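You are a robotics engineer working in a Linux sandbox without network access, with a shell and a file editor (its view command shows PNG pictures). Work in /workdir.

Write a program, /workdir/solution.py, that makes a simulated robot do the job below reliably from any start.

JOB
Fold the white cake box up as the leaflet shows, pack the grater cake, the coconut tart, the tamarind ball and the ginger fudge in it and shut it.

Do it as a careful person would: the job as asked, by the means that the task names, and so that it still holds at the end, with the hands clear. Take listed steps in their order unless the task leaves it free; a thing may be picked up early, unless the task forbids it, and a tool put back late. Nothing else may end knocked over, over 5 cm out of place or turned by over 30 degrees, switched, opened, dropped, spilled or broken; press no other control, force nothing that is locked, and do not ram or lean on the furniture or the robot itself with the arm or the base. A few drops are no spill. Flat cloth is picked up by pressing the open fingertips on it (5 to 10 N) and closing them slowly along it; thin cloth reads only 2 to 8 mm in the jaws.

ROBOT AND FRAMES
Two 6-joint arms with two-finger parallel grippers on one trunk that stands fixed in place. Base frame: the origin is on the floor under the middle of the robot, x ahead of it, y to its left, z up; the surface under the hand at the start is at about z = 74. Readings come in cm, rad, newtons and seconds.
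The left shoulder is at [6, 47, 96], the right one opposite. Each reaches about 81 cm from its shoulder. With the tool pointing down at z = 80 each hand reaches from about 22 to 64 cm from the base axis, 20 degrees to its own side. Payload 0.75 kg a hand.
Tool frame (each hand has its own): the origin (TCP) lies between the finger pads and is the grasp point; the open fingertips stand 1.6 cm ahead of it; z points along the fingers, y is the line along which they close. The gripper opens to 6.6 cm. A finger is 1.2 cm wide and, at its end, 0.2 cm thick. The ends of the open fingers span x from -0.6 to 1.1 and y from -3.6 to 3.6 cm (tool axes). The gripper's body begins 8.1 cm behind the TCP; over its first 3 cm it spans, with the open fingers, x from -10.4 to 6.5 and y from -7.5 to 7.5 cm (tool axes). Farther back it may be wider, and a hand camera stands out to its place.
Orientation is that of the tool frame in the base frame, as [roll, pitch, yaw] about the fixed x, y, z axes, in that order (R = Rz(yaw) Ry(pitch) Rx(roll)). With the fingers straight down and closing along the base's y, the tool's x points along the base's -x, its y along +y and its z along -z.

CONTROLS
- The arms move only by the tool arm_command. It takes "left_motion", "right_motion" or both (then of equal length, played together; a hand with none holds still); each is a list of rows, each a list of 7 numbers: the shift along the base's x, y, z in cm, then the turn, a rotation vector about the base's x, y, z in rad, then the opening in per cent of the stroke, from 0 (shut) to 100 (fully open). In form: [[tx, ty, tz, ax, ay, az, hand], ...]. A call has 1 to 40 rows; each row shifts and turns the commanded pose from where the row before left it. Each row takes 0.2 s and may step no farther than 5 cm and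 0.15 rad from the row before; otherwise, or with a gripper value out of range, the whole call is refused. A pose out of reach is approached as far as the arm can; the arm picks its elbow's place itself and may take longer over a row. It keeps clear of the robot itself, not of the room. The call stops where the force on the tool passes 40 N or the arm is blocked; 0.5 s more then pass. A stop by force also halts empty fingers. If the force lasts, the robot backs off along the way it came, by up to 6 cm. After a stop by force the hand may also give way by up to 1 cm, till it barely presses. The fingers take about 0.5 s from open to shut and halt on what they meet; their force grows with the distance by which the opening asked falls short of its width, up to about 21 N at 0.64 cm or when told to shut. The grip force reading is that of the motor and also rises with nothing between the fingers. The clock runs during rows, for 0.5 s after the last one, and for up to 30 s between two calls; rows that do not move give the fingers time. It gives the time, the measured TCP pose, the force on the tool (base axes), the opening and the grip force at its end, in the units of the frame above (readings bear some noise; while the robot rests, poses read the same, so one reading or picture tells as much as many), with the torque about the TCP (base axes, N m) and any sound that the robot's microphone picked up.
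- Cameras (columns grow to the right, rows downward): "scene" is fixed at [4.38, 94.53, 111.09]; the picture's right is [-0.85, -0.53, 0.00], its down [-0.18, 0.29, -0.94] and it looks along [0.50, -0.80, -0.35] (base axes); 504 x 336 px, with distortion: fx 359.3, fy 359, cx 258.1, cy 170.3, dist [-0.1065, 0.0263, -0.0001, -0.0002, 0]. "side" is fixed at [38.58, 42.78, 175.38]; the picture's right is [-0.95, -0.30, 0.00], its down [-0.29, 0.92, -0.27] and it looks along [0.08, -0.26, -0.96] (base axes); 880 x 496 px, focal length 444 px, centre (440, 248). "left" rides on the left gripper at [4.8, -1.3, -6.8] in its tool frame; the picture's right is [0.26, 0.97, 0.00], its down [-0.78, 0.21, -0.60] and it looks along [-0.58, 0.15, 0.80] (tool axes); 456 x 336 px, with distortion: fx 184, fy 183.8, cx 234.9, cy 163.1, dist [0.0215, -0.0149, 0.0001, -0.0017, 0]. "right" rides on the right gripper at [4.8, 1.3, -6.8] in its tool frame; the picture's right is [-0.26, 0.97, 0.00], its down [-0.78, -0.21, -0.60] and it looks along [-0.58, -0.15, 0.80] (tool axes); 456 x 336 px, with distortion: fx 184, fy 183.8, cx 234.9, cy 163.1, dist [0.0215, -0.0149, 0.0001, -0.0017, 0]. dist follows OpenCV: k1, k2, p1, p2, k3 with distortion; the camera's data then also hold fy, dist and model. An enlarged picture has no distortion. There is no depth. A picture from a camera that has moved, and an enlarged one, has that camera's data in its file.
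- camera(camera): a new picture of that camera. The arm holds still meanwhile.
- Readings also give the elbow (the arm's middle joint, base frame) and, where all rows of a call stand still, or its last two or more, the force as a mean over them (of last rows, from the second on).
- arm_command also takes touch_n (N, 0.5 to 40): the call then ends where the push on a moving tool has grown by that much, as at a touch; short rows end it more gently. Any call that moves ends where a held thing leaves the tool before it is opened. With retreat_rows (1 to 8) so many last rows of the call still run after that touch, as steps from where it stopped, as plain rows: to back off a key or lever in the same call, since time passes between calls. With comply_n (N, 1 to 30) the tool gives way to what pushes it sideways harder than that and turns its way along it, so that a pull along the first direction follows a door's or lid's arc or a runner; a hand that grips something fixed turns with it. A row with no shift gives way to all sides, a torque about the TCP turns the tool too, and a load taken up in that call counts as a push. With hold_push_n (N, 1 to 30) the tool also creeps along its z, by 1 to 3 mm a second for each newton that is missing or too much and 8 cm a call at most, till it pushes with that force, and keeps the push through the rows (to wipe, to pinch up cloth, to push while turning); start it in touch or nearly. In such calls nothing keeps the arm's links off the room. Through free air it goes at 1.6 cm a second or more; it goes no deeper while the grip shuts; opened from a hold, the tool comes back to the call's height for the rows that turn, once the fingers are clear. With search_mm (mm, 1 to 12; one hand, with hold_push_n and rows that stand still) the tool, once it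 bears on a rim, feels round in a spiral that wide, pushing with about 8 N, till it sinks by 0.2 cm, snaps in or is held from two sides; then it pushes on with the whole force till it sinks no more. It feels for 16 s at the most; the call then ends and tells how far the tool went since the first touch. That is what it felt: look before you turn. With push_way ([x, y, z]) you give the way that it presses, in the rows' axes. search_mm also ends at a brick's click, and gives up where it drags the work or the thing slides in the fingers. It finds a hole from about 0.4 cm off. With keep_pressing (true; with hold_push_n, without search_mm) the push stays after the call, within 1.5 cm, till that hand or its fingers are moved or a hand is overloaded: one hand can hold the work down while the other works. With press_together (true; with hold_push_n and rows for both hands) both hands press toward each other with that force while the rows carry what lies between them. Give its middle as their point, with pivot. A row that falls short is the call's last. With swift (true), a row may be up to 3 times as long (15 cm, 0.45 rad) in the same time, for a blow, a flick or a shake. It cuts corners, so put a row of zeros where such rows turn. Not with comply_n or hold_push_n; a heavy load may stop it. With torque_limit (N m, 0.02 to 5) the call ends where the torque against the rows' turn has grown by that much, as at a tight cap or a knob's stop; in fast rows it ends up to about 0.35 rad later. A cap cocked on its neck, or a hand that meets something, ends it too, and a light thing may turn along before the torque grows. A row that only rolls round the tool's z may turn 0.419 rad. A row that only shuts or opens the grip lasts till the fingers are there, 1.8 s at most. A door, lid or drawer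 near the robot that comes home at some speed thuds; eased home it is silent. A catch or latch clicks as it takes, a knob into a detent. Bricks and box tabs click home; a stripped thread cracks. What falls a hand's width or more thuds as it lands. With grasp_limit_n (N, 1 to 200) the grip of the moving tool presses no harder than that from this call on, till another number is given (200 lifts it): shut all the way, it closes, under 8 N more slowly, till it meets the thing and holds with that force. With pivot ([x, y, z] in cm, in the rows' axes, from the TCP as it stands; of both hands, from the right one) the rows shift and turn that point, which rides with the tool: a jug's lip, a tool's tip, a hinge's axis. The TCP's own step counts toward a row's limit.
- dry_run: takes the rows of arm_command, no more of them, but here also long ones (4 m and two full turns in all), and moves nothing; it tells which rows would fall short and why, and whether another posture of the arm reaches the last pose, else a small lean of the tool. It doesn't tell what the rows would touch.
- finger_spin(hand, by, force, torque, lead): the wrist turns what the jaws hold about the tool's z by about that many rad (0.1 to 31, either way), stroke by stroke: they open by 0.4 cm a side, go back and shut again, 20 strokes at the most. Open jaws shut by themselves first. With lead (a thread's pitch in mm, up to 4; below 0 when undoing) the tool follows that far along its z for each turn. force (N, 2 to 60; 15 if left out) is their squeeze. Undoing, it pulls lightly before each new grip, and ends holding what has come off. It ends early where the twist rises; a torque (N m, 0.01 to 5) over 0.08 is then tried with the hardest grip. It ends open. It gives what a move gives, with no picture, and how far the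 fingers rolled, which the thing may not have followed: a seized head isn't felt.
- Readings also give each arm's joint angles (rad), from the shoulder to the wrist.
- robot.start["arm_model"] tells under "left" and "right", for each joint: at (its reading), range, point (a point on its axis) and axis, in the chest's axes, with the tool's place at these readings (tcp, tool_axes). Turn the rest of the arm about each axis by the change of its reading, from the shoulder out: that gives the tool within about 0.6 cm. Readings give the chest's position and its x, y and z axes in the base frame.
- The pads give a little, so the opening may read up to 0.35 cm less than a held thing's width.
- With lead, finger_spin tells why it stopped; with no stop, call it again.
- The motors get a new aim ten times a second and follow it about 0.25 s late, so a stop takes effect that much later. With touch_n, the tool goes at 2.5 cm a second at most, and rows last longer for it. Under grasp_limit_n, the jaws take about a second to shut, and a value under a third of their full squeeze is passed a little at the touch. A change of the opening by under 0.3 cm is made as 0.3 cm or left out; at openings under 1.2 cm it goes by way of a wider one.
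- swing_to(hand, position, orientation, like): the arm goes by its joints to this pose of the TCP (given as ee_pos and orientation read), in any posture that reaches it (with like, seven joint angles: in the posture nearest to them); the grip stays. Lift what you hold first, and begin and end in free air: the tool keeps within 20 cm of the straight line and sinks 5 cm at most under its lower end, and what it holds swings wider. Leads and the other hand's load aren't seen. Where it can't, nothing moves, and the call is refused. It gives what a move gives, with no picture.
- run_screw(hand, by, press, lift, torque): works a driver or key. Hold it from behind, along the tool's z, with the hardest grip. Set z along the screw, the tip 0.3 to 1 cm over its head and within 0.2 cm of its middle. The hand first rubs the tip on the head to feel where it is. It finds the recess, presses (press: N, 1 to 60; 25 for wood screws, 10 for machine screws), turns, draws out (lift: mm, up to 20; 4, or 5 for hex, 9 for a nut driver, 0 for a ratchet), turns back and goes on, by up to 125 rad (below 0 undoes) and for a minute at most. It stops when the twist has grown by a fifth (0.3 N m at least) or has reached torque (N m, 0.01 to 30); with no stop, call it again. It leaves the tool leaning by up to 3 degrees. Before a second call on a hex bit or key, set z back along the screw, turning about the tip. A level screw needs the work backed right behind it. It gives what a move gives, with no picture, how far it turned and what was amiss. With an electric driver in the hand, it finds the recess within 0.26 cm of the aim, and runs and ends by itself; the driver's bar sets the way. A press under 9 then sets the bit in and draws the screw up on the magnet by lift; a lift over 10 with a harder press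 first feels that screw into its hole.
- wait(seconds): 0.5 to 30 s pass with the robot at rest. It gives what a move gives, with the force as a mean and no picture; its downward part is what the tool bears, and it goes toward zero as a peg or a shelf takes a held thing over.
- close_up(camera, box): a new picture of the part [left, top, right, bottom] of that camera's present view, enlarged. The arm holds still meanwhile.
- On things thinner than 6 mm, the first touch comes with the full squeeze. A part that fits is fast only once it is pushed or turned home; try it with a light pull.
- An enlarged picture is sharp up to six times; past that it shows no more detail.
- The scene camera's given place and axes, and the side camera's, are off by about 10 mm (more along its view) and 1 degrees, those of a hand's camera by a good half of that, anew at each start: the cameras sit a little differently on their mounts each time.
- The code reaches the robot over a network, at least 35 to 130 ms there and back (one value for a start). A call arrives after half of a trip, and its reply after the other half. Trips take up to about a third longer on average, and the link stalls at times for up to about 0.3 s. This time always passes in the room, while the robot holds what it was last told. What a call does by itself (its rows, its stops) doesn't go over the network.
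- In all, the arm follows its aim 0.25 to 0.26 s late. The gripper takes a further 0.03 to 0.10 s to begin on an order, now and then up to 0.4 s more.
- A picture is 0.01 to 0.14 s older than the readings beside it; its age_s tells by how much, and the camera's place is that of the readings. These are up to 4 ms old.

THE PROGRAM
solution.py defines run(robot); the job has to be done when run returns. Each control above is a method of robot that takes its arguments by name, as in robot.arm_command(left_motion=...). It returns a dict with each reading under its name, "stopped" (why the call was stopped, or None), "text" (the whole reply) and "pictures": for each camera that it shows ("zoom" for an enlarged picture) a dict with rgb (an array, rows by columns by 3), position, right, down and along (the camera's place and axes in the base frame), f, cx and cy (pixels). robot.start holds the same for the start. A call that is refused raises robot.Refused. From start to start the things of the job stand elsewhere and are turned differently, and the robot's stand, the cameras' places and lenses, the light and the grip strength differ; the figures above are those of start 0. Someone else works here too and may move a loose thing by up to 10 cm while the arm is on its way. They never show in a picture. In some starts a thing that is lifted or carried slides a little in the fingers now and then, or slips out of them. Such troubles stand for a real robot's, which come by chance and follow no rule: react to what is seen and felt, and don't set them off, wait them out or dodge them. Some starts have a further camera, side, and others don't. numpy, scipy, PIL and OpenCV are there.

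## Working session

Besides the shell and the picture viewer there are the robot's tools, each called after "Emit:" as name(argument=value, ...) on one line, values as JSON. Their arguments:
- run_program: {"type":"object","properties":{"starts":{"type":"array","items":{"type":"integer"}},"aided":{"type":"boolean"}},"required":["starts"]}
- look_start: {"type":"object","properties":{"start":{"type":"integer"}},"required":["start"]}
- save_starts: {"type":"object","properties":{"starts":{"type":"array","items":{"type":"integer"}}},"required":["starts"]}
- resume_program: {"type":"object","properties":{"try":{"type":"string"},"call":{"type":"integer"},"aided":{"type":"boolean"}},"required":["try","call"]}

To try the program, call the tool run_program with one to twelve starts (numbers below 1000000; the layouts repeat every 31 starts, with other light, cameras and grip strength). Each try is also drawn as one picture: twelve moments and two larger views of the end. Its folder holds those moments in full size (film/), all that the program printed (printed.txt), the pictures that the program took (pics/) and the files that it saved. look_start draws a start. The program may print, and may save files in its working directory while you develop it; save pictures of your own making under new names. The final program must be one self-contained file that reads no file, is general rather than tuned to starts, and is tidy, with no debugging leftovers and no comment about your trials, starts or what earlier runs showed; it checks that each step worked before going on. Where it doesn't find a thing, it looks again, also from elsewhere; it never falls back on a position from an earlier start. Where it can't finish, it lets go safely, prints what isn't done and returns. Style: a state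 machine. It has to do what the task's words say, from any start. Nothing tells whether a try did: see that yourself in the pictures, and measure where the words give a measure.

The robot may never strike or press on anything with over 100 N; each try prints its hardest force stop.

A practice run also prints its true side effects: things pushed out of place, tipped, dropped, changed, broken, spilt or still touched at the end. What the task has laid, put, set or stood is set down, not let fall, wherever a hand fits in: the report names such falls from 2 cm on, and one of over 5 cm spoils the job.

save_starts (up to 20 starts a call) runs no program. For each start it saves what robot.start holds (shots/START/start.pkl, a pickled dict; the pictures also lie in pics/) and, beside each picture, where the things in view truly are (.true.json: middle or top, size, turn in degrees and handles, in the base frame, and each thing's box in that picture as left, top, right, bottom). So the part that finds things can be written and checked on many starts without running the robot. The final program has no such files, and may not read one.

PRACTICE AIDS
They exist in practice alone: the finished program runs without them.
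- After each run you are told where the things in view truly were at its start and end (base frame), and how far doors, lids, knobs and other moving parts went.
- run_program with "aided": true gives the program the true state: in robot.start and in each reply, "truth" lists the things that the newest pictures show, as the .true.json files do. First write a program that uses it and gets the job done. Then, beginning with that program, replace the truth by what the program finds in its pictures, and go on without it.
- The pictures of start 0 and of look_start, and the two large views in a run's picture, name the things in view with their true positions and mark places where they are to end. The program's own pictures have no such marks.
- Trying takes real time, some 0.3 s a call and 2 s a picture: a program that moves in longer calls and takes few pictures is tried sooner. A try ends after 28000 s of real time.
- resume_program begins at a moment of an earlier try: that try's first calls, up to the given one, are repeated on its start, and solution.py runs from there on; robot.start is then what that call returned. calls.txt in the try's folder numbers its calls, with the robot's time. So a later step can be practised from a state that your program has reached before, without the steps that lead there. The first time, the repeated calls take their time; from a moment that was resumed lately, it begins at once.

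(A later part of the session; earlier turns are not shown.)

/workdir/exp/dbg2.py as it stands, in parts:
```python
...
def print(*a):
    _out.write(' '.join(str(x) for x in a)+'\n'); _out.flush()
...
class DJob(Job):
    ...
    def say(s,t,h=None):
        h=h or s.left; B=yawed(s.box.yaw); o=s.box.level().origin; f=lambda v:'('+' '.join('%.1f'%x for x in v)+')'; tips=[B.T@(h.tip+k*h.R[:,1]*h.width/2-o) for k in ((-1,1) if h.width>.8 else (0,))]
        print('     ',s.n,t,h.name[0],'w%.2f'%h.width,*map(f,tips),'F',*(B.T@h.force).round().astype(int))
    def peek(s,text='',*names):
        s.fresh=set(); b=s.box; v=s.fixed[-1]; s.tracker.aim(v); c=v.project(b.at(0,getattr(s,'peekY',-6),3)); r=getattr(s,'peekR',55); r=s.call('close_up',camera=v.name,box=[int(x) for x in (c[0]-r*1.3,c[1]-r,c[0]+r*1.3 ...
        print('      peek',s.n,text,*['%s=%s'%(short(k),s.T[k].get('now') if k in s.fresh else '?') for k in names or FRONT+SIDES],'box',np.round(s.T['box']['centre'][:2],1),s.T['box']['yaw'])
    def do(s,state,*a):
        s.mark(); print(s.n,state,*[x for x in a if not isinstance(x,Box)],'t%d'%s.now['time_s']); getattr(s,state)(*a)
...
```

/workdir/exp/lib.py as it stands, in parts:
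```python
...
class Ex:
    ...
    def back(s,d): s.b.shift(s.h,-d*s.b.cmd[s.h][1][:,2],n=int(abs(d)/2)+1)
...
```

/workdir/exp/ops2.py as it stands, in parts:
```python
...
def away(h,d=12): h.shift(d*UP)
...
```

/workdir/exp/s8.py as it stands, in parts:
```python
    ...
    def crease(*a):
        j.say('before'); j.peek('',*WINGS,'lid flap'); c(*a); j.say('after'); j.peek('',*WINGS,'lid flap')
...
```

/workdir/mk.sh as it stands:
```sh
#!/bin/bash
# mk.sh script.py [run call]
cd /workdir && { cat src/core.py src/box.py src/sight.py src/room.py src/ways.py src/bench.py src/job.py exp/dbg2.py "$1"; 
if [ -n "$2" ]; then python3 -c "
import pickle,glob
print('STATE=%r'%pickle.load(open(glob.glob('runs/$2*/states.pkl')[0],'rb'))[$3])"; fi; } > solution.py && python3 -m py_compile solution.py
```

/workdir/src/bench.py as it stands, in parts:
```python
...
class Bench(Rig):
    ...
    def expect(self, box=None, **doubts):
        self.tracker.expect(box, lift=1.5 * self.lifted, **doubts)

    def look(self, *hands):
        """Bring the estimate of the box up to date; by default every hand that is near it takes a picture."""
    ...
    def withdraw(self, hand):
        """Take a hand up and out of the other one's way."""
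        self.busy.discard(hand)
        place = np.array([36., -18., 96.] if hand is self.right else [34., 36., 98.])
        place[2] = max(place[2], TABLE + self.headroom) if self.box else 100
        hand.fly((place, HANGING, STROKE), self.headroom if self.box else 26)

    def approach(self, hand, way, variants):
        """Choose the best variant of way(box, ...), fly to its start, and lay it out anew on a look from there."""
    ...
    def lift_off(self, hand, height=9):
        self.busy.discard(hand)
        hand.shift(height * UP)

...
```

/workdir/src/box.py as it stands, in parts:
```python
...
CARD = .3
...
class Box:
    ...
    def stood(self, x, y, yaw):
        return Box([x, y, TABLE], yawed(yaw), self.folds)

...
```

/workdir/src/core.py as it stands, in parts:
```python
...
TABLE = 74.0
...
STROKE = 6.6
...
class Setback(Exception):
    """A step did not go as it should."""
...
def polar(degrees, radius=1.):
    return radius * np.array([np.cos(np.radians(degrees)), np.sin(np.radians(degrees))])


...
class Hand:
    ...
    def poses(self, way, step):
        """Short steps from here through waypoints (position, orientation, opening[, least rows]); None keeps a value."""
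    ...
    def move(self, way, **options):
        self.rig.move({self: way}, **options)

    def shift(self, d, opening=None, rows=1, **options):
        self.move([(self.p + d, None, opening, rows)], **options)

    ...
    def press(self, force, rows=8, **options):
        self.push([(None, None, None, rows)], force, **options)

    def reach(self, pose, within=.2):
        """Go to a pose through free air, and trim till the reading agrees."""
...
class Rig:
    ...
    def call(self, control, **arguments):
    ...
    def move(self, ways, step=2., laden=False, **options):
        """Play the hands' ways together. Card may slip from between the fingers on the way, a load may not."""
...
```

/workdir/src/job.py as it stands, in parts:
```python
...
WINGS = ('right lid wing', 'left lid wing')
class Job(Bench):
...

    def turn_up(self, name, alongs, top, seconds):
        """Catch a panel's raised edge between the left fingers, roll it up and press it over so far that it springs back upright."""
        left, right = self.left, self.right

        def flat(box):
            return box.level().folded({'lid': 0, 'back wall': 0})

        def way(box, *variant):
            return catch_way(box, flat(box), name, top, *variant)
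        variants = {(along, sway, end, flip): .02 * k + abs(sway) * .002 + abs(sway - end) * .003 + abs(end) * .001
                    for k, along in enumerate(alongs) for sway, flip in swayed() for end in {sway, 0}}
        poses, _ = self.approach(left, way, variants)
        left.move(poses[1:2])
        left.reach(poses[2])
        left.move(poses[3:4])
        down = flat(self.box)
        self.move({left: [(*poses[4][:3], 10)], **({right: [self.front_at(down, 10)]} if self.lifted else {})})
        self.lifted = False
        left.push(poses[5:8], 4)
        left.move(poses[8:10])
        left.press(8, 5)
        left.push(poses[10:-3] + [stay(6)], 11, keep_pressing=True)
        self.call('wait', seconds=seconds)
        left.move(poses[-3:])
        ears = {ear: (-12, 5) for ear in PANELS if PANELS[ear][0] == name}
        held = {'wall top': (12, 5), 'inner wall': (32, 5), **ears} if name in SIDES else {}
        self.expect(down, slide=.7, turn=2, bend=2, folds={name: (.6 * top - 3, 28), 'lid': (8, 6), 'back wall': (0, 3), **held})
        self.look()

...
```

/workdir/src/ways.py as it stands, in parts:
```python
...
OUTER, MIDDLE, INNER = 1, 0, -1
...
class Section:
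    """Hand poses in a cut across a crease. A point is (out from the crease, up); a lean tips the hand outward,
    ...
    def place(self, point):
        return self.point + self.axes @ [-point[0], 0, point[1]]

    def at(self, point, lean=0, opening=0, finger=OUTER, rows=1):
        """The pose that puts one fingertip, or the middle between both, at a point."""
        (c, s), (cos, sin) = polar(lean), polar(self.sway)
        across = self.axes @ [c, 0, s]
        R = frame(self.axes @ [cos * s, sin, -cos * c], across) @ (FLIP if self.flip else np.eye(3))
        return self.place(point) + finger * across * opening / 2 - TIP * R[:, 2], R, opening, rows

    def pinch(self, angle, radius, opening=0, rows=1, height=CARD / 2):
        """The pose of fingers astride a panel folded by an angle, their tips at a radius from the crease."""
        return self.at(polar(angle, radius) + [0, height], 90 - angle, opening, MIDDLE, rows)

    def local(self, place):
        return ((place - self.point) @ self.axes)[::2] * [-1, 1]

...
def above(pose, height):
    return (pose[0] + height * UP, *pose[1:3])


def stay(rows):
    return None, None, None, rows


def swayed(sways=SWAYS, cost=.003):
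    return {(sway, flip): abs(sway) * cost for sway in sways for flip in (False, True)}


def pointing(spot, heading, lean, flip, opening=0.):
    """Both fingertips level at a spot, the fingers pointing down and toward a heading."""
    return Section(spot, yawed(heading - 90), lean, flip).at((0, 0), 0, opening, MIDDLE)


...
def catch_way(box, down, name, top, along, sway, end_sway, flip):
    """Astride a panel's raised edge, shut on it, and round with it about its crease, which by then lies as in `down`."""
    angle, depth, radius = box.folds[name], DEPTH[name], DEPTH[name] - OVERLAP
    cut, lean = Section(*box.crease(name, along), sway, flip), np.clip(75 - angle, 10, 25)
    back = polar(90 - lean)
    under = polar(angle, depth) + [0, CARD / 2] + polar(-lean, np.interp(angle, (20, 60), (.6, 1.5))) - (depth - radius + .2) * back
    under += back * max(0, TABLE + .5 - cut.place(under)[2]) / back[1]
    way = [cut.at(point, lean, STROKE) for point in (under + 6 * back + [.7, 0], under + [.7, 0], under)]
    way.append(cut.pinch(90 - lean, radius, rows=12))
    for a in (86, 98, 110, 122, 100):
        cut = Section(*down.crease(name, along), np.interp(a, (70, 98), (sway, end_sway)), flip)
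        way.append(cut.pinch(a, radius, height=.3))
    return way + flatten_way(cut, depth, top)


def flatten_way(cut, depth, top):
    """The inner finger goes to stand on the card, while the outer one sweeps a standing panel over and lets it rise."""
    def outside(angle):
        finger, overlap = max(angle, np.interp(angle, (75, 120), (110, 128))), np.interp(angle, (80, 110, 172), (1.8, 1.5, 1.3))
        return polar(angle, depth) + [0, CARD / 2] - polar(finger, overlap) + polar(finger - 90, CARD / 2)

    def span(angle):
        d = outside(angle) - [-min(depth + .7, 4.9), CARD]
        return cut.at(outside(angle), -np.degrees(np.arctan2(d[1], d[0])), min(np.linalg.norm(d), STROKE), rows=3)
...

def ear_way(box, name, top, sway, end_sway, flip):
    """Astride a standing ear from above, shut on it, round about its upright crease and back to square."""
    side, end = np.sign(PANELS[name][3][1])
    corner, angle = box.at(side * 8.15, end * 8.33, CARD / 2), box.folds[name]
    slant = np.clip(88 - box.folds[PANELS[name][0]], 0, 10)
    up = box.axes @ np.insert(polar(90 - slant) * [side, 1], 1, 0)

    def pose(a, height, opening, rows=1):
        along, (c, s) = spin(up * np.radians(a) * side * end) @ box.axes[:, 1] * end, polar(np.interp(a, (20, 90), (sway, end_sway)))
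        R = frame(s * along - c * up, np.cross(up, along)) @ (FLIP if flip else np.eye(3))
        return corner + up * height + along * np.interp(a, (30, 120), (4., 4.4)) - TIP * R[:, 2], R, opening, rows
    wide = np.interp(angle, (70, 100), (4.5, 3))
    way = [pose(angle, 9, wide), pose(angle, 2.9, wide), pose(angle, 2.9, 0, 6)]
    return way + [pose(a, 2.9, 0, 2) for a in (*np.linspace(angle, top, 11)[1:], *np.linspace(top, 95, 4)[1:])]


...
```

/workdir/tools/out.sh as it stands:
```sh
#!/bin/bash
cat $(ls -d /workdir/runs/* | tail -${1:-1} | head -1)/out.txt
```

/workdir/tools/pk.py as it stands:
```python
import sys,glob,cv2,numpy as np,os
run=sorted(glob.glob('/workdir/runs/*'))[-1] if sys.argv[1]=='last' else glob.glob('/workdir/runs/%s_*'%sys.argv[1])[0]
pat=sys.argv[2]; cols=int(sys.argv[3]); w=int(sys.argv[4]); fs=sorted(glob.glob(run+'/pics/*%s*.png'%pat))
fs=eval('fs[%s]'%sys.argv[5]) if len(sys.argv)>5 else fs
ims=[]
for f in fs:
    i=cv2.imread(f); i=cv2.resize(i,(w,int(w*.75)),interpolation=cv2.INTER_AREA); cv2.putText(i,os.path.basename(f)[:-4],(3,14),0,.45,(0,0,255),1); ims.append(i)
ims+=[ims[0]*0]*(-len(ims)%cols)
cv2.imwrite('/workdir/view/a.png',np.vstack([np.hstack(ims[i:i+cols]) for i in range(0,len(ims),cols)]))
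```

```bash
cd /workdir; tools/out.sh; python3 tools/pk.py last zoom 4 330 -8:
```

```text
height 4.551168129470298
425 turn_up right lid wing (24, 22) 174 8 t568
   430 0.89 0.3s (36.8 11.5 -11) d[-0.4 -0.3  0. ] -0 fwall=89/89 top=88/88 inner=88/91 bwall=10/8 lid=10/12 Lside=89/90 Lfear=93/90 Lbear=86/86 Rside=89/90 Rfear=91/? Rbear=90/88
      l [24, 20, 20, 0] m0.24
      438 hull 5.9 l w6.19 (8.7 23.9 3.0) (3.1 23.9 0.4) F -3 1 16
      peek 439  Rwing=69.2 Lwing=? flap=0.9 lid=-0.0 box [37.  12.1] -9.0
      440 hull 5.7 l w2.38 (6.3 24.1 0.8) (3.9 24.1 0.4) F 1 1 15
      peek 441  Rwing=102.6 Lwing=? flap=0.9 lid=-0.0 box [36.9 12.1] -8.0
   447 0.87 1.5s (36.2 12.0 -4) d[-0.4 -0.3  0. ] -0 bwall=2/? lid=5/5 Rwing=60/59
height 1.4272392915897711
447 lift_lid t609
   452 0.85 0.2s (36.2 12.1 -4) d[-0.4 -0.2  0. ] -0
      l [0, 1] m0.58
   469 0.58 1.6s (36.3 12.0 -4) d[-0.4 -0.2  0. ] 0 lid=28/19
469 turn_up left lid wing (24, 22) 174 8 t637
   474 0.37 0.7s (36.3 12.0 -4) d[-0.3 -0.3  0.1] -1 lid=28/?
EXC 474 
  File "solution.py", line 1461, in approach
    poses,v=Job.approach(s,hand,way,variants); m=hand.kin.follow(hand.q,poses)[1]
            ~~~~~~~~~~~~^^^^^^^^^^^^^^^^^^^^^
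  File "solution.py", line 1070, in approach
    self.look()
    ~~~~~~~~~^^
  File "solution.py", line 1451, in look
    try: return Job.look(s,*hands)
                ~~~~~~~~^^^^^^^^^^
  File "solution.py", line 1033, in look
    raise Setback('the box is not where it was')
<run_path>.Setback: the box is not where it was

END 474
```

View /workdir/view/a.png

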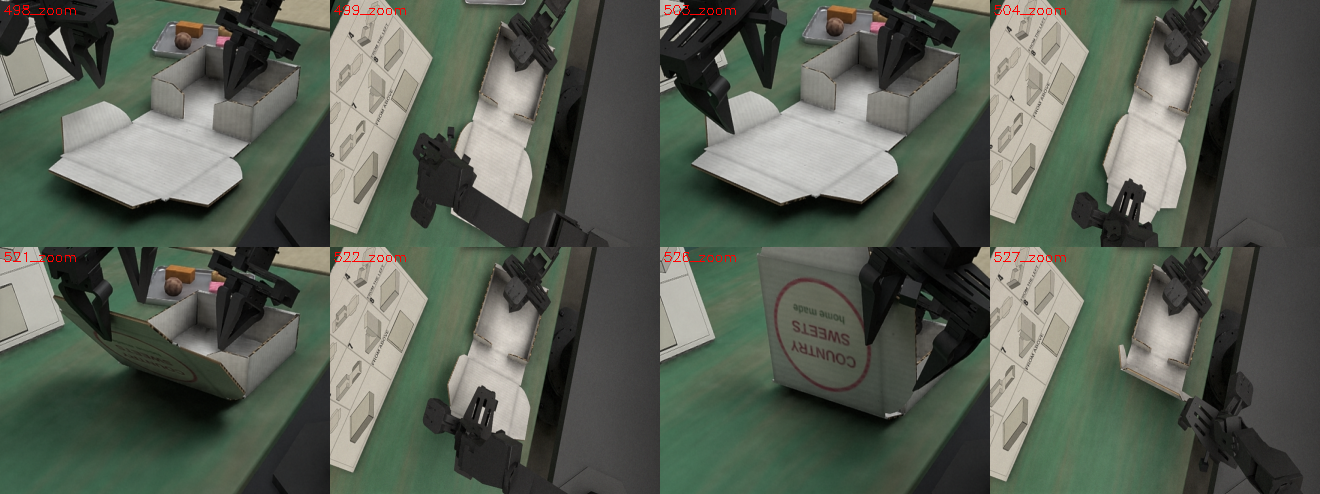

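```bash
cd /workdir; python3 - <<'E'
s=open('src/ways.py').read()
a=s.index("    def outside(angle):"); b=s.index("def ear_way")
s=s[:a]+'''    def span(point, rows=4):
        d = point - np.array([-5.1, CARD])
        return cut.at(point, -np.degrees(np.arctan2(d[1], d[0])), min(np.linalg.norm(d), STROKE), rows=rows)
    radius = depth - 1
    way = [(*above(span((.7, radius - .4)), .6), 10), span((-1.2, radius - .6))]
    way += [span(polar(angle, radius + .1) + [0, CARD], 5) for angle in (144, 152, top)]
    return way + [cut.at(point, 0, 4, rows=4) for point in (polar(130, depth - .6), (1.2, depth - .5), (1.2, 10))]


'''+s[b:]
s=s.replace("""    under += back * max(0, TABLE + .5 - cut.place(under)[2]) / back[1]
""","""    under += max(0, TABLE + .5 - cut.place(under)[2]) * np.array([.1, 1])
""")
open('src/ways.py','w').write(s)
s=open('src/job.py').read()
s=s.replace("""        left.push(poses[10:-3] + [stay(6)], 11, keep_pressing=True)
""","""        left.push(poses[10:12], 8)
        left.push(poses[11:13], 9)
        left.push(poses[13:14] + [stay(6)], 11, keep_pressing=True)
""")
s=s.replace("""        down = flat(self.box)
        self.move({left""","""        if left.width < .1:
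            raise Setback('the %s was missed' % name)
        down = flat(self.box)
        self.move({left""")
open('src/job.py','w').write(s)
E
cat > exp/s9.py <<'E'
def script(j):
    left=j.left; j.peekY=22; j.peekR=60
    push=left.push
    def slow(way,force,*a,**k):
        push(way,force,*a,**k)
        if force>5: j.say(''); j.peek('',*WINGS,'lid flap')
    left.push=slow
    for name,alongs in (('right lid wing',(24,22)),('left lid wing',(24,22)),('lid flap',(0,-3,3))):
        h=j.box.crease(name,alongs[0])[0][2]-74; print('height',h)
        if name[:4]=='left' and j.box.at(0,24)[0]<42.5:
            j.lift_off(j.right); j.withdraw(j.right); j.do('carry',j.box.stood(38.5,10.5,-16)); j.do('hold_box')
        j.do('turn_up',name,alongs,174,8)
E
./mk.sh exp/s9.py 156 425
```

```text
(no output)
```

Emit:
resume_program(try="156_start0", call=425, aided=true)

```text
start 0: the program ran to its end; ended at 726 s after 103 calls; force stops 0; side effects: sweet box is still touched; picture: runs/161_start0/film.png
truly, at the start (base frame, cm): white cake box middle [41.0, 19.8, 74.1], turned 17.0 degrees; grater cake middle [45.0, -8.2, 75.5], turned -69.0 degrees; white cake box inside top [41.0, 19.9, 74.3], turned 17.0 degrees; coconut tart middle [47.3, -15.9, 75.4], turned -73.0 degrees; tamarind ball middle [53.0, -5.7, 75.7], turned -73.0 degrees; ginger fudge middle [55.4, -13.4, 75.4], turned 7.0 degrees; white cake box left side middle [30.9, 16.7, 74.1], turned to 0.0 degrees (shut 90.0, open 0.0); white cake box left front ear middle [34.1, 5.9, 74.1], turned to -0.0 degrees (shut 90.0, open 0.0); white cake box front wall middle [44.2, 9.1, 74.1], turned to -0.0 degrees (shut 90.0, open 0.0); white cake box wall top middle [45.0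, 6.4, 74.1], turned to -0.0 degrees (shut 90.0, open 0.0); white cake box left back ear middle [27.7, 27.3, 74.1], turned to 0.0 degrees (shut 90.0, open 0.0); cooling tray middle [50.2, -10.8, 74.6], turned -73.0 degrees; white cake box inner wall middle [45.8, 3.8, 74.1], turned to 0.0 degrees (shut 90.0, open 0.0); white cake box back wall middle [37.9, 30.4, 74.1], turned to -0.0 degrees (shut 90.0, open 0.0); white cake box right side middle [51.2, 22.8, 74.1], turned to 0.0 degrees (shut 90.0, open 0.0); white cake box right front ear middle [54.4, 12.0, 74.1], turned to -0.0 degrees (shut 90.0, open 0.0)
truly, at the end (base frame, cm): white cake box middle [39.8, 11.8, 74.1], turned -18.0 degrees; grater cake middle [45.0, -8.2, 75.5], turned -69.0 degrees; white cake box inside top [39.8, 12.0, 74.3], turned -18.0 degrees; coconut tart middle [47.3, -15.9, 75.4], turned -73.0 degrees; tamarind ball middle [53.0, -5.7, 75.7], turned -73.0 degrees; ginger fudge middle [55.4, -13.4, 75.4], turned 7.0 degrees; white cake box lid flap middle [48.7, 39.5, 78.0], turned to 103.3 degrees (shut 90.0, open 0.0); white cake box inner wall middle [37.3, 4.3, 76.7], turned to 90.8 degrees (shut 90.0, open 0.0); white cake box front wall middle [37.1, 3.6, 76.6], turned to 89.4 degrees (shut 90.0, open 0.0); white cake box wall top middle [37.2, 3.9, 79.1], turned to 88.3 degrees (shut 90.0, open 0.0); white cake box left side middle [32.0, 14.4, 76.6], turned to 89.5 degrees (shut 90.0, open 0.0); white cake box left front ear middle [32.2, 5.5, 76.6], turned to 89.6 degrees (shut 90.0, open 0.0); white cake box right side middle [47.5, 9.3, 76.6], turned to 89.7 degrees (shut 90.0, open 0.0); white cake box left lid wing middle [39.6, 34.8, 77.1], turned to 102.9 degrees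 (shut 90.0, open 0.0); white cake box lid middle [46.4, 32.5, 75.2], turned to 4.3 degrees (shut 90.0, open 0.0); white cake box left back ear middle [37.2, 21.6, 76.6], turned to 86.3 degrees (shut 90.0, open 0.0)
truly, parts that move: white cake box left side turns from 90 (shut) to 0 (open) degrees: 0 at the start, 0 to 89.7 on the way, 89.5 at the end; white cake box left front ear turns from 90 (shut) to 0 (open) degrees: -0 at the start, -0 to 89.6 on the way, 89.6 at the end; white cake box front wall turns from 90 (shut) to 0 (open) degrees: -0 at the start, -0 to 89.4 on the way, 89.4 at the end; white cake box wall top turns from 90 (shut) to 0 (open) degrees: -0 at the start, -0 to 88.4 on the way, 88.3 at the end; white cake box left back ear turns from 90 (shut) to 0 (open) degrees: 0 at the start, 0 to 86.4 on the way, 86.3 at the end; white cake box inner wall turns from 90 (shut) to 0 (open) degrees: 0 at the start, 0 to 90.8 on the way, 90.8 at the end; white cake box back wall turns from 90 (shut) to 0 (open) degrees: -0 at the start, -0 to 8.6 on the way, 1.5 at the end; white cake box right side turns from 90 (shut) to 0 (open) degrees: 0 at the start, 0 to 89.8 on the way, 89.7 at the end
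```

```bash
cd /workdir; tools/out.sh; python3 tools/pk.py last zoom 4 330 -8:
```

```text
height 4.551168129470298
425 turn_up right lid wing (24, 22) 174 8 t568
   430 0.89 0.3s (36.8 11.6 -11) d[-0.4 -0.2  0. ] -0 fwall=89/89 top=88/88 inner=88/91 bwall=10/? lid=10/12 Lside=89/90 Lfear=93/90 Lbear=86/86 Rside=89/90 Rfear=91/? Rbear=90/88
      l [24, 20, 20, 0] m0.24
      438  l w6.36 (8.8 24.2 3.0) (3.0 24.1 0.4) F -5 1 17
      peek 439  Rwing=78.5 Lwing=? flap=0.9 box [37.1 12.1] -10.0
      440  l w3.09 (6.0 24.1 2.4) (3.6 24.1 0.5) F 11 0 9
      peek 441  Rwing=122.9 Lwing=? flap=0.9 box [37.1 12.2] -10.0
      442  l w2.65 (5.7 24.2 1.9) (3.5 24.1 0.4) F 3 2 11
      peek 443  Rwing=129.1 Lwing=? flap=0.9 box [37.  12.2] -10.0
      444  l w1.90 (4.3 24.1 0.7) (2.5 24.1 0.4) F 3 2 16
      peek 445  Rwing=172.0 Lwing=? flap=0.8 box [37.  12.2] -10.0
   451 0.87 1.7s (36.6 12.0 -10) d[-0.4 -0.2  0. ] 0 bwall=3/? lid=4/4 Rwing=104/103
height 1.57960110119663
453 carry t618
   457 0.85 0.2s (36.5 11.9 -10) d[-0.4 -0.2  0.1] 0
      l [3, 0, 0] m0.31
   465 0.87 0.2s (38.5 10.6 -16) d[-0.5 -0.2  0.1] 0
465 hold_box t634
   471 0.84 0.3s (38.5 10.6 -16) d[-0.5 -0.2  0.1] 0
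      r [60, 28, 1] m0.22
475 turn_up left lid wing (24, 22) 174 8 t645
   480 0.90 0.3s (38.9 11.2 -16) d[-0.4 -0.2  0. ] 0
      l [24, 10, 10, 0] m0.32
      488  l w6.19 (-8.8 23.9 2.9) (-3.2 24.0 0.4) F -10 0 13
      peek 489  Rwing=? Lwing=79.3 flap=0.8 box [39.5 11.8] -16.0
      490  l w3.09 (-5.2 24.0 2.3) (-2.8 24.0 0.4) F -19 1 12
      peek 491  Rwing=100.7 Lwing=132.1 flap=0.8 box [39.6 11.7] -17.0
      492  l w2.52 (-4.5 24.0 1.8) (-2.4 24.0 0.4) F 4 -2 14
      peek 493  Rwing=99.6 Lwing=147.4 flap=0.8 box [39.6 11.7] -17.0
      494  l w2.18 (-4.1 24.0 0.6) (-2.0 24.0 0.3) F -1 0 17
      peek 495  Rwing=99.6 Lwing=172.0 flap=0.8 box [39.6 11.7] -17.0
   501 0.85 1.6s (39.1 11.5 -17) d[-0.5 -0.2  0.1] -0 Lwing=105/103 Rwing=97/?
height 1.7179321318536438
501 turn_up lid flap (0, -3, 3) 174 8 t683
   506 0.84 0.3s (39.1 11.6 -17) d[-0.5 -0.1  0.1] -0 Lfear=97/90
      l [0, 0, 0, 1] m0.54
      515  l w6.22 (0.9 24.6 0.3) (0.8 30.4 2.6) F -13 2 16
      peek 516  Rwing=99.6 Lwing=102.9 flap=92.5 box [39.8 11.8] -18.0
      517  l w3.09 (0.4 25.3 0.4) (0.4 27.8 2.2) F -7 7 11
      peek 518  Rwing=99.6 Lwing=102.9 flap=139.0 box [39.8 11.9] -18.0
      519  l w2.92 (0.3 25.1 0.4) (0.3 27.6 1.9) F 2 5 16
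      peek 520  Rwing=99.6 Lwing=102.9 flap=146.0 box [39.8 11.9] -18.0
      521  l w2.21 (0.3 24.8 0.3) (0.3 27.0 0.7) F 9 8 15
      peek 522  Rwing=99.6 Lwing=102.9 flap=172.0 box [39.8 11.8] -18.0
   528 0.86 2.0s (39.2 11.6 -18) d[-0.6 -0.2  0. ] -0 flap=105/103 Lfear=98/90
END 528
```

```bash
cd /workdir; grep -n -A7 "^def stop_pose" exp/ops2.py exp/ops.py | cut -c1-200; grep -n -A4 "^def upper" exp/ops2.py | cut -c1-200; cat exp/e76.py | cut -c1-240 | head -30; ls -d runs/*_start0 | sed -n '95,112p' | tr '\n' ' '
```

```text
exp/ops2.py:351:def stop_pose(r,y,z,lean,f=0,w=STROKE,rows=1,X=0):
exp/ops2.py-352-    R=r.B@yawed(90)@spin([0,-np.radians(lean),0])@np.diag([-1.,1,-1]); R=R@FLIP if f else R
exp/ops2.py-353-    return (r.W(X,y,z)-TIP*R[:,2],R,w,rows)
117:def upper(e,Yz,lean,w,rows=1):
118-    R,n=e.axes(lean); return (e.H+e.A@[Yz[0],0,Yz[1]]-n*w/2-TIP*R[:,2],R,w,rows)
119-def where_up(e,h):
120-    n=h.R[:,1]*np.sign(h.R[:,1]@e.A[:,0]); return (e.A.T@(h.p+n*h.width/2+TIP*h.R[:,2]-e.H)).round(1)
121-def lower(e,Yz,lean,w,rows=1):
def run(robot):
    r=DRig(robot); r.look(); h=r.left; g=r.right; h.opening=0; g.opening=6.6; print(h.q)
    e=Edge(r.o,r.B@yawed(270),-15); L=lambda la,d,lean,rows=5:e.tip(*(on_lid(90,la,d)-[0,.55]),lean,0,rows)
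    G=lambda y,z,rows=4:stop_pose(r,y+.9,z+.3,48,w=3,rows=rows)
    h.move([L(62,7,40),L(69,9.5,40)]); r.say('lowered',pic=(-4,14)); print(h.q)
    g.move([G(-14,4.5),G(-14,11.5)]); r.say('back',g,pic=(-4,14))
    for p in ((-11,11),(-9.3,9.8),(-8.1,8.9),(-7,8.4)): g.move([G(*p)]); r.say('tuck %s'%(p,),g,pic=(-4,14))
    r.move({h:[L(83,9.5,40,8)],g:[G(-7.3,6.1,8)]}); r.say('in',g,pic=(-4,14))
    g.move([G(-12,8)]); r.say('out',g,pic=(-4,14))
    h.move([L(88,9.5,40)]); h.press(4,8); r.say('pressed',pic=(0,14)); print('MARK',r.n); h.shift(r.B@[0,8,10]); r.say('off',pic=(0,14)); r.right.shift(r.B@[0,-4,6]); r.call('wait',seconds=30); r.say('end',pic=(0,14))
    r.save()
runs/101_start0 runs/102_start0 runs/103_start0 runs/104_start0 runs/105_start0 runs/106_start0 runs/107_start0 runs/108_start0 runs/109_start0 runs/110_start0 runs/111_start0 runs/112_start0 runs/113_start0 runs/114_start0 runs/115_start0 runs/116_start0 runs/117_start0 runs/118_start0 
```

```bash
cd /workdir; python3 - <<'E'
s=open('src/ways.py').read()
s=s.replace("    radius = depth - 1\n","    radius = depth - 1.15\n")
s=s.replace("""    for a in (86, 98, 110, 122, 100):""","""    for a in (86, 98, 110, min(top, 122), 100 if top > 122 else 70):""")
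s=s.replace("""    return way + flatten_way(cut, depth, top)
""","""    return way + (flatten_way(cut, depth, top) if top > 122 else [cut.pinch(70, r, 3.5, 3) for r in (radius, radius + 9)])
""")
s+='''

def wall_way(box, sway, flip):
    """Under the far end of the lid with shut fingers, and up and along it till the back wall stands."""
    cut = Section(*box.crease('back wall'), sway, flip)
    low = np.clip(cut.local(box.crease('lid flap')[0])[1] - 1.6, .5, 3.5)
    points = [((26, 9), 46), ((25.5, low + 1.5), 46), ((23.3, low), 46), ((20, low), 46), ((19, 3.7), 50),
              ((13, 9), 55), ((7.8, 9.3), 55), ((3.9, 8.5), 55), ((1.6, 7.4), 55), ((-.6, 7.3), 50)]
    return [cut.at(point, lean, rows=3) for point, lean in points]


def lower_way(box, sway, flip):
    """On from the standing wall: one finger bears down on the lid while the other keeps the wall up."""
    cut = Section(*box.crease('back wall'), sway, flip)

    def fork(lid, behind, rows):
        ahead = STROKE * polar(35)[0] - behind
        return cut.at((-ahead, 4.1 + ahead / np.tan(np.radians(lid))), 35, STROKE, INNER, rows)
    way = [cut.at((-2.2, 7.3), 45, rows=4), cut.at((-4.6, 7.5), 40, rows=4)]
    return way + [fork(54, 2.15, 8), fork(62, 1.95, 5), fork(67, .95, 5), fork(82, .85, 8), fork(90, .85, 5)]


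def tucking_way(box, turn, lean, flip):
    """The right hand's way: behind the front wall as a stop, then up to the lid's flap, in with it, and away."""
    points = [(-13, 9), (-11, 3.8), (-8.9, 3.8), (-14, 4.5), (-14, 11.5), (-11, 11), (-9.3, 9.8), (-8.1, 8.9), (-7, 8.6), (-6.8, 6.3), (-12, 8)]
    return [(*pointing(box.at(0, y, z), box.yaw + 90 + turn, lean, flip, 3)[:3], 4) for y, z in points]
'''
open('src/ways.py','w').write(s)
s=open('src/job.py').read()
s=s.replace("""        left.press(8, 5)
        left.push(poses[10:12], 8)
        left.push(poses[11:13], 9)
        left.push(poses[13:14] + [stay(6)], 11, keep_pressing=True)
        self.call('wait', seconds=seconds)
        left.move(poses[-3:])
""","""        if poses[11:]:
            left.press(8, 5)
            left.push(poses[10:12], 8)
            left.push(poses[11:13], 9)
            left.push(poses[13:14] + [stay(6)], 11, keep_pressing=True)
        left.move(poses[14:] or poses[10:])
""").replace("alongs, top, seconds)","alongs, top)").replace("156, 3)","156)")
s+='''
    # ------------------------------------------------------------ the lid

    def stand_wall(self):
        """Raise the back wall by the lid, with the right hand as a stop for the box; gives both hands' further ways."""
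        left, right = self.left, self.right
        if right in self.busy:
            self.lift_off(right)
        variants = {(turn, lean, flip): abs(turn) * .01 + abs(lean - 48) * .01 + .1 * flip
                    for turn in (0, -8, 8) for lean in (48, 42, 54) for flip in (False, True)}
        tucks, stop = self.approach(right, tucking_way, variants)
        right.move(tucks[1:2])
        right.reach(tucks[2], .3)

        def way(box, *variant):
            return wall_way(box, *variant) + lower_way(box, *variant)
        poses, variant = self.approach(left, way, swayed((0, -8, 8, -15, 15, -25, 25), .005))
        left.move(poses[1:2])
        left.reach(poses[2], .3)
        left.move(poses[3:10])
        self.busy = {left, right}
        self.expect(slide=.6, turn=2, folds={'back wall': (85, 8), 'lid': (20, 15)})
        self.look()
        return variant, stop

    def raise_back(self):
        variant, _ = self.stand_wall()
        if self.box.folds['back wall'] > 78:
            self.done.add('back raised')
        poses = wall_way(self.box, *variant)
        self.left.move(poses[-2:3:-1] + poses[1::-1])
        self.busy.clear()
        self.right.move([(self.right.p + self.box.axes @ [0, -4, 7], None, None)])
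        self.expect(slide=.6, turn=2, folds={'back wall': (14, 10), 'lid': (12, 10)})
        self.look()

    def shut(self):
        """Bring the lid down with the left hand while the right one tucks its flap in behind the front wall."""
        left, right = self.left, self.right
        variant, stop = self.stand_wall()
        left.move(lower_way(self.box, *variant)[:5])
        self.expect(slide=.6, turn=2, folds={'back wall': (88, 4), 'lid': (66, 8)})
        self.look()
        lowers, tucks = lower_way(self.box, *variant), tucking_way(self.box, *stop)
        right.move(tucks[3:5])
        right.move(tucks[5:9])
        self.move({left: lowers[5:6], right: [(*tucks[9][:3], 8)]})
        right.move(tucks[10:])
        left.move(lowers[6:])
        left.press(8)
        left.shift(self.box.axes @ [0, 8, 10])
        self.busy.clear()
        self.expect(slide=.6, turn=2, folds={'back wall': (88, 4), 'lid': (92, 8), 'lid flap': (88, 15)})
        self.look()
'''
open('src/job.py','w').write(s)
E
cat > exp/s10.py <<'E'
def script(j):
    left=j.left; j.peekY=22; j.peekR=60
    j.do('turn_up','lid flap',(0,-3,3),118)
    j.lift_off(j.right); j.withdraw(j.right); j.do('carry',j.box.stood(36,10.5,-13))
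    j.do('raise_back')
    j.peekY=4
    mv=j.move
    def move(ways,*a,**k):
        mv(ways,*a,**k)
        if j.busy:
            for h in ways: j.say('',h)
            j.peek('','back wall','lid','lid flap')
    j.move=move
    j.do('shut')
    j.call('wait',seconds=20); j.peek('','back wall','lid','lid flap')
E
./mk.sh exp/s10.py 161 501
```

```text
(no output)
```

Emit:
resume_program(try="161_start0", call=501, aided=true)

```text
start 0: the program ran to its end; ended at 755 s after 53 calls; force stops 0; side effects: sweet box front is still touched; sweet box lid is still touched; picture: runs/162_start0/film.png
truly, at the start (base frame, cm): white cake box middle [41.0, 19.8, 74.1], turned 17.0 degrees; grater cake middle [45.0, -8.2, 75.5], turned -69.0 degrees; white cake box inside top [41.0, 19.9, 74.3], turned 17.0 degrees; coconut tart middle [47.3, -15.9, 75.4], turned -73.0 degrees; tamarind ball middle [53.0, -5.7, 75.7], turned -73.0 degrees; ginger fudge middle [55.4, -13.4, 75.4], turned 7.0 degrees; white cake box left side middle [30.9, 16.7, 74.1], turned to 0.0 degrees (shut 90.0, open 0.0); white cake box left front ear middle [34.1, 5.9, 74.1], turned to -0.0 degrees (shut 90.0, open 0.0); white cake box front wall middle [44.2, 9.1, 74.1], turned to -0.0 degrees (shut 90.0, open 0.0); white cake box wall top middle [45.0, 6.4, 74.1], turned to -0.0 degrees (shut 90.0, open 0.0); white cake box left back ear middle [27.7, 27.3, 74.1], turned to 0.0 degrees (shut 90.0, open 0.0); cooling tray middle [50.2, -10.8, 74.6], turned -73.0 degrees; white cake box inner wall middle [45.8, 3.8, 74.1], turned to 0.0 degrees (shut 90.0, open 0.0); white cake box back wall middle [37.9, 30.4, 74.1], turned to -0.0 degrees (shut 90.0, open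 0.0); white cake box right side middle [51.2, 22.8, 74.1], turned to 0.0 degrees (shut 90.0, open 0.0); white cake box right front ear middle [54.4, 12.0, 74.1], turned to -0.0 degrees (shut 90.0, open 0.0)
truly, at the end (base frame, cm): white cake box middle [36.6, 11.3, 79.3], turned -12.0 degrees; grater cake middle [45.0, -8.2, 75.5], turned -69.0 degrees; white cake box inside top [36.6, 11.5, 79.4], turned -12.0 degrees; coconut tart middle [47.3, -15.9, 75.4], turned -73.0 degrees; tamarind ball middle [53.0, -5.7, 75.7], turned -73.0 degrees; ginger fudge middle [55.4, -13.4, 75.4], turned 7.0 degrees; white cake box back wall middle [36.9, 21.2, 82.6], turned to 51.2 degrees (shut 90.0, open 0.0); white cake box front wall middle [34.4, 2.6, 80.0], turned to 89.4 degrees (shut 90.0, open 0.0); white cake box inner wall middle [34.5, 3.3, 80.1], turned to 90.9 degrees (shut 90.0, open 0.0); white cake box wall top middle [33.3, 2.7, 82.2], turned to 88.3 degrees (shut 90.0, open 0.0); white cake box right back ear middle [41.2, 18.4, 85.3], turned to 88.3 degrees (shut 90.0, open 0.0); white cake box left back ear middle [31.7, 20.4, 80.4], turned to 87.3 degrees (shut 90.0, open 0.0); white cake box lid middle [32.6, 23.5, 91.8], turned to 26.6 degrees (shut 90.0, open 0.0); white cake box right side middle [42.6, 9.6, 85.1], turned to 89.7 degrees (shut 90.0, open 0.0); white cake box left side middle [28.3, 12.6, 77.7], turned to 89.5 degrees (shut 90.0, open 0.0); white cake box right lid wing middle [38.5, 20.3, 95.5], turned to 99.6 degrees (shut 90.0, open 0.0)
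truly, parts that move: white cake box left side turns from 90 (shut) to 0 (open) degrees: 0 at the start, 0 to 89.7 on the way, 89.5 at the end; white cake box left front ear turns from 90 (shut) to 0 (open) degrees: -0 at the start, -0 to 89.6 on the way, 89.6 at the end; white cake box front wall turns from 90 (shut) to 0 (open) degrees: -0 at the start, -0 to 89.4 on the way, 89.4 at the end; white cake box wall top turns from 90 (shut) to 0 (open) degrees: -0 at the start, -0 to 88.4 on the way, 88.3 at the end; white cake box left back ear turns from 90 (shut) to 0 (open) degrees: 0 at the start, 0 to 87.3 on the way, 87.3 at the end; white cake box inner wall turns from 90 (shut) to 0 (open) degrees: 0 at the start, 0 to 90.9 on the way, 90.9 at the end; white cake box back wall turns from 90 (shut) to 0 (open) degrees: -0 at the start, -0 to 51.2 on the way, 51.2 at the end; white cake box right side turns from 90 (shut) to 0 (open) degrees: 0 at the start, 0 to 89.8 on the way, 89.7 at the end
```

```bash
cd /workdir; tools/out.sh; python3 tools/pk.py last zoom 4 330 -16:
```

```text
501 turn_up lid flap (0, -3, 3) 118 t684
   506 0.86 0.3s (39.1 11.5 -17) d[-0.5 -0.2  0.1] -0 fwall=89/89 top=90/88 inner=85/91 Lside=91/90 Lfear=97/90 Lbear=86/86 Lwing=105/? Rside=88/90 Rfear=91/? Rbear=89/88 Rwing=97/?
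      l [0, 0, 0, 1] m0.58
   518 0.86 2.2s (39.3 11.7 -18) d[-0.5 -0.1  0.1] -0 lid=6/? flap=57/57 Lfear=97/90
520 carry t710
   524 0.86 0.5s (39.0 11.3 -18) d[-0.5 -0.1  0. ] -0 inner=83/91 Lfear=97/90
      l [3, 0, 0] m0.31
   532 0.72 1.2s (35.9 10.9 -12) d[-0.5 -0.1  0.1] -0 top=96/88 inner=82/91 flap=49/? Lfear=97/90
532 raise_back t724
   537 0.75 1.5s (35.9 10.9 -12) d[-0.5 -0.1  0.1] -0 top=96/88 inner=81/91 lid=10/? Lfear=99/90
      r [8, 48, 0] m0.27
   546 0.67 1.6s (36.4 11.5 -10) d[-0.5 -0.1 -0.3] -1 top=97/88 inner=81/91 bwall=4/? lid=11/6 flap=47/57 Lfear=99/90
      l [0, 0] m0.43
   554 0.18 3.6s (36.4 11.5 -10) d[-0.2  0.2 -5.1] 2 top=97/88 inner=81/91 bwall=85/51 lid=20/27 flap=47/? Lfear=99/?
EXC 554                                   ~~~~~~~~~~~~~~~~^^^^
  File "solution.py", line 1457, in raise_back
    variant, _ = self.stand_wall()
                 ~~~~~~~~~~~~~~~^^
  File "solution.py", line 1453, in stand_wall
    self.look()
    ~~~~~~~~~^^
  File "solution.py", line 1533, in look
    try: return Job.look(s,*hands)
                ~~~~~~~~^^^^^^^^^^
  File "solution.py", line 1057, in look
    raise Setback('the box is not where it was')
<run_path>.Setback: the box is not where it was

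END 554
```

View /workdir/view/a.png

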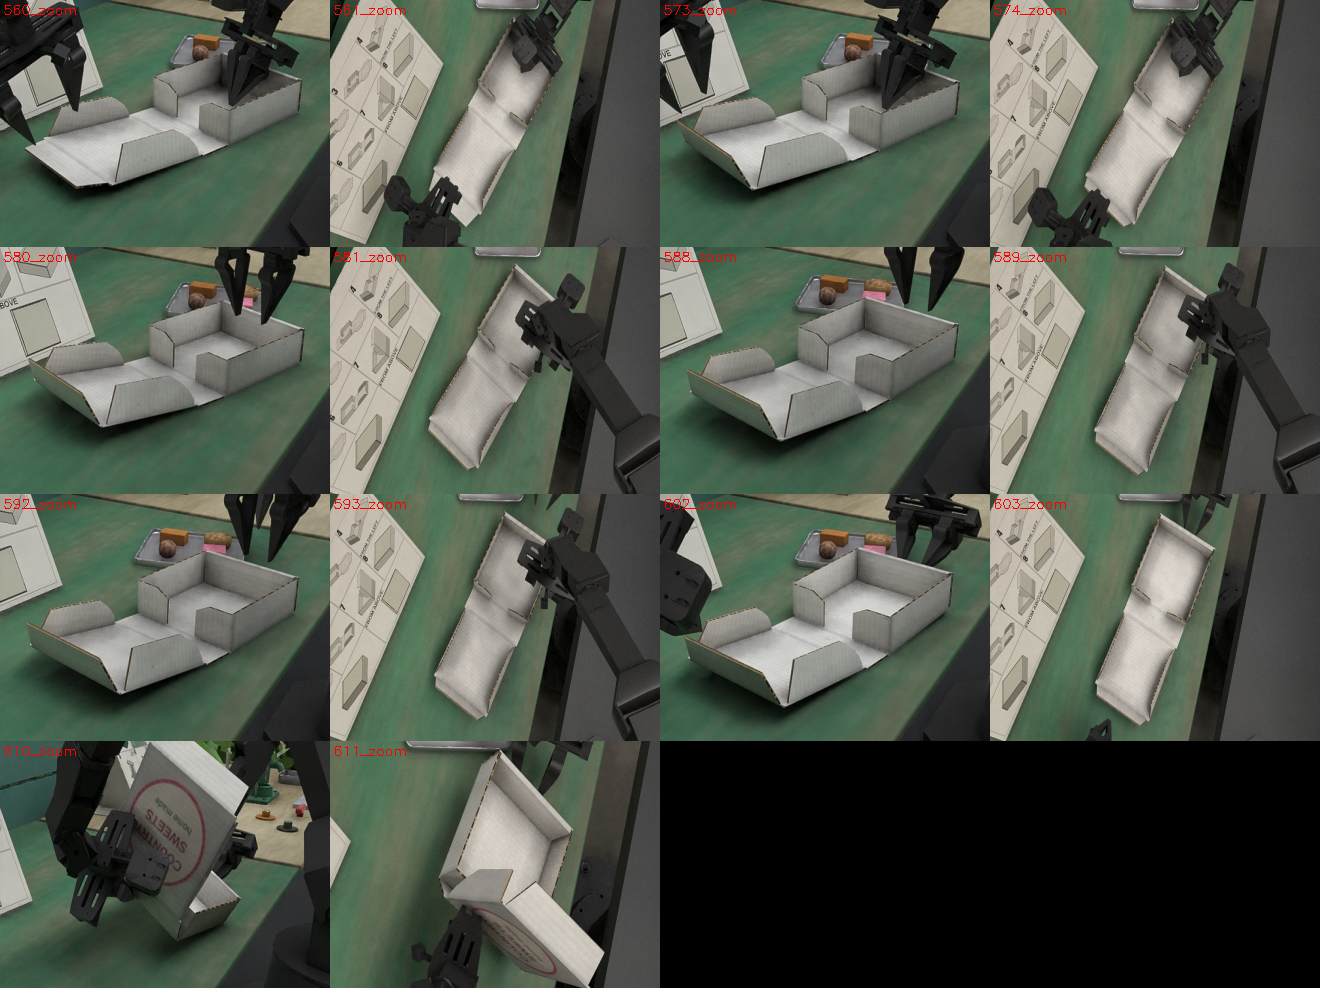

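```bash
cd /workdir; for f in e73 e74 e75; do echo "# $f"; cat exp/$f.py | cut -c1-260; done; for d in runs/09[2-9]_* runs/10[0-4]_*; do if grep -q "21.7" $d/solution.py; then echo $d; fi; done
```

```text
# e73
def run(robot):
    r=DRig(robot); r.look(); h=r.left; h.opening=3; r.right.opening=6.6
    r.T.setdefault('lid',{'now':12,'centre':[0,0,0]})
    poke2(r,[(34,9,55,1),(32,3.5,55,1),(25,4,55,5),(21.7,9,55,6),(16.4,9.3,55,4),(12.5,8.5,55,4),(10.3,7.4,55,4),(8.3,7.3,50,4),(6.5,7.3,45,4),(5,7.3,42,4),(3.2,7.1,38,4),(1.5,6.6,34,4),(-.5,6,30,4),(-2.5,5.4,25,4)])
    h.press(6,8); r.say('pressed',pic=(0,17)); print('MARK',r.n); away(h,8); r.say('off',pic=(0,17)); r.right.shift(r.B@[0,-4,6]); r.call('wait',seconds=20); r.say('end',pic=(0,17))
    r.save()
# e74
def run(robot):
    r=DRig(robot); r.look(); h=r.left; h.opening=4; h.shift(-8*h.R[:,2])
    squeeze_ear(r,1,1,77,top=168); squeeze_ear(r,-1,1,77,top=168); away(h,6)
    carry(r,(36,10.5),-14,Y=0); away(h,8); h.move([(r.W(0,26,18),None,None)],step=4)
    hold(r,r.right,r.W(0,0,.3),F=12,tilt=20,height=14)
    catch2(r,'lid flap',0,3.97,top=110); away(h,5); r.say('')
    catch2(r,'right lid wing',24,4.1,top=115,sways=(0,-10,10,-20,20)); away(h,5); r.say('')
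    catch2(r,'left lid wing',24,4.1,top=115,sways=(0,-10,10,-20,20)); away(h,5); r.say('',pic=(15,20)); print('MARK',r.n)
    crease2(r,'left lid wing',22,4.1); crease2(r,'right lid wing',22,4.1); away(h,6); r.say('',pic=(15,20)); print('MARK',r.n)
    pull_back(r); print('MARK',r.n)
    r.save()
# e75
def run(robot):
    r=DRig(robot); r.look(); h=r.left; g=r.right; h.opening=3; g.opening=6.6
    b=tbox(r).folded(lid=12,back_wall=11); e=Edge(*b.crease('lid flap'))
    def way(f):
        e=Edge(*b.crease('lid flap'),0,f); e2=Edge(*b.folded(lid=25,back_wall=20).crease('lid flap'),0,f)
        return [e.pinch(96,8,4.5),e.pinch(96,1.5,4.5),e.pinch(96,1.5,0,rows=8)]+[e.pinch(a,1.5,rows=2) for a in (80,60,40,20,0)]+[e.pinch(a,1.5,rows=2) for a in (20,40)]
    sc,k,q=h.kin.best({f:(way(f),0) for f in (0,1)}); print('   plan',k,round(sc,2),q.round(1)); w=way(k)
    h.fly(*w[0][:3],q,16); h.reach(*w[1][:3],within=.3); h.move(w[2:8]); r.say('unfolded'); h.move(w[8:]); h.grip(4,3); h.shift(-6*h.R[:,2],rows=3); r.say('free',pic=(10,20))
    g.move([stop_pose(r,-10.5,4.5,48,rows=4),stop_pose(r,-8.7,3.8,48,rows=4)])
    poke2(r,[(40,14,55,1),(38,3,55,1),(25,3,55,5),(21.7,9,55,6),(16.4,9.3,55,4),(12.5,8.5,55,4),(10.3,7.4,55,4),(6.5,7.3,45,8),(4,7.5,40,4)],pics=False)
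    r.say('',pic=(0,17)); print('MARK',r.n)
    r.save()
runs/100_start0
runs/101_start0
runs/104_start0
```

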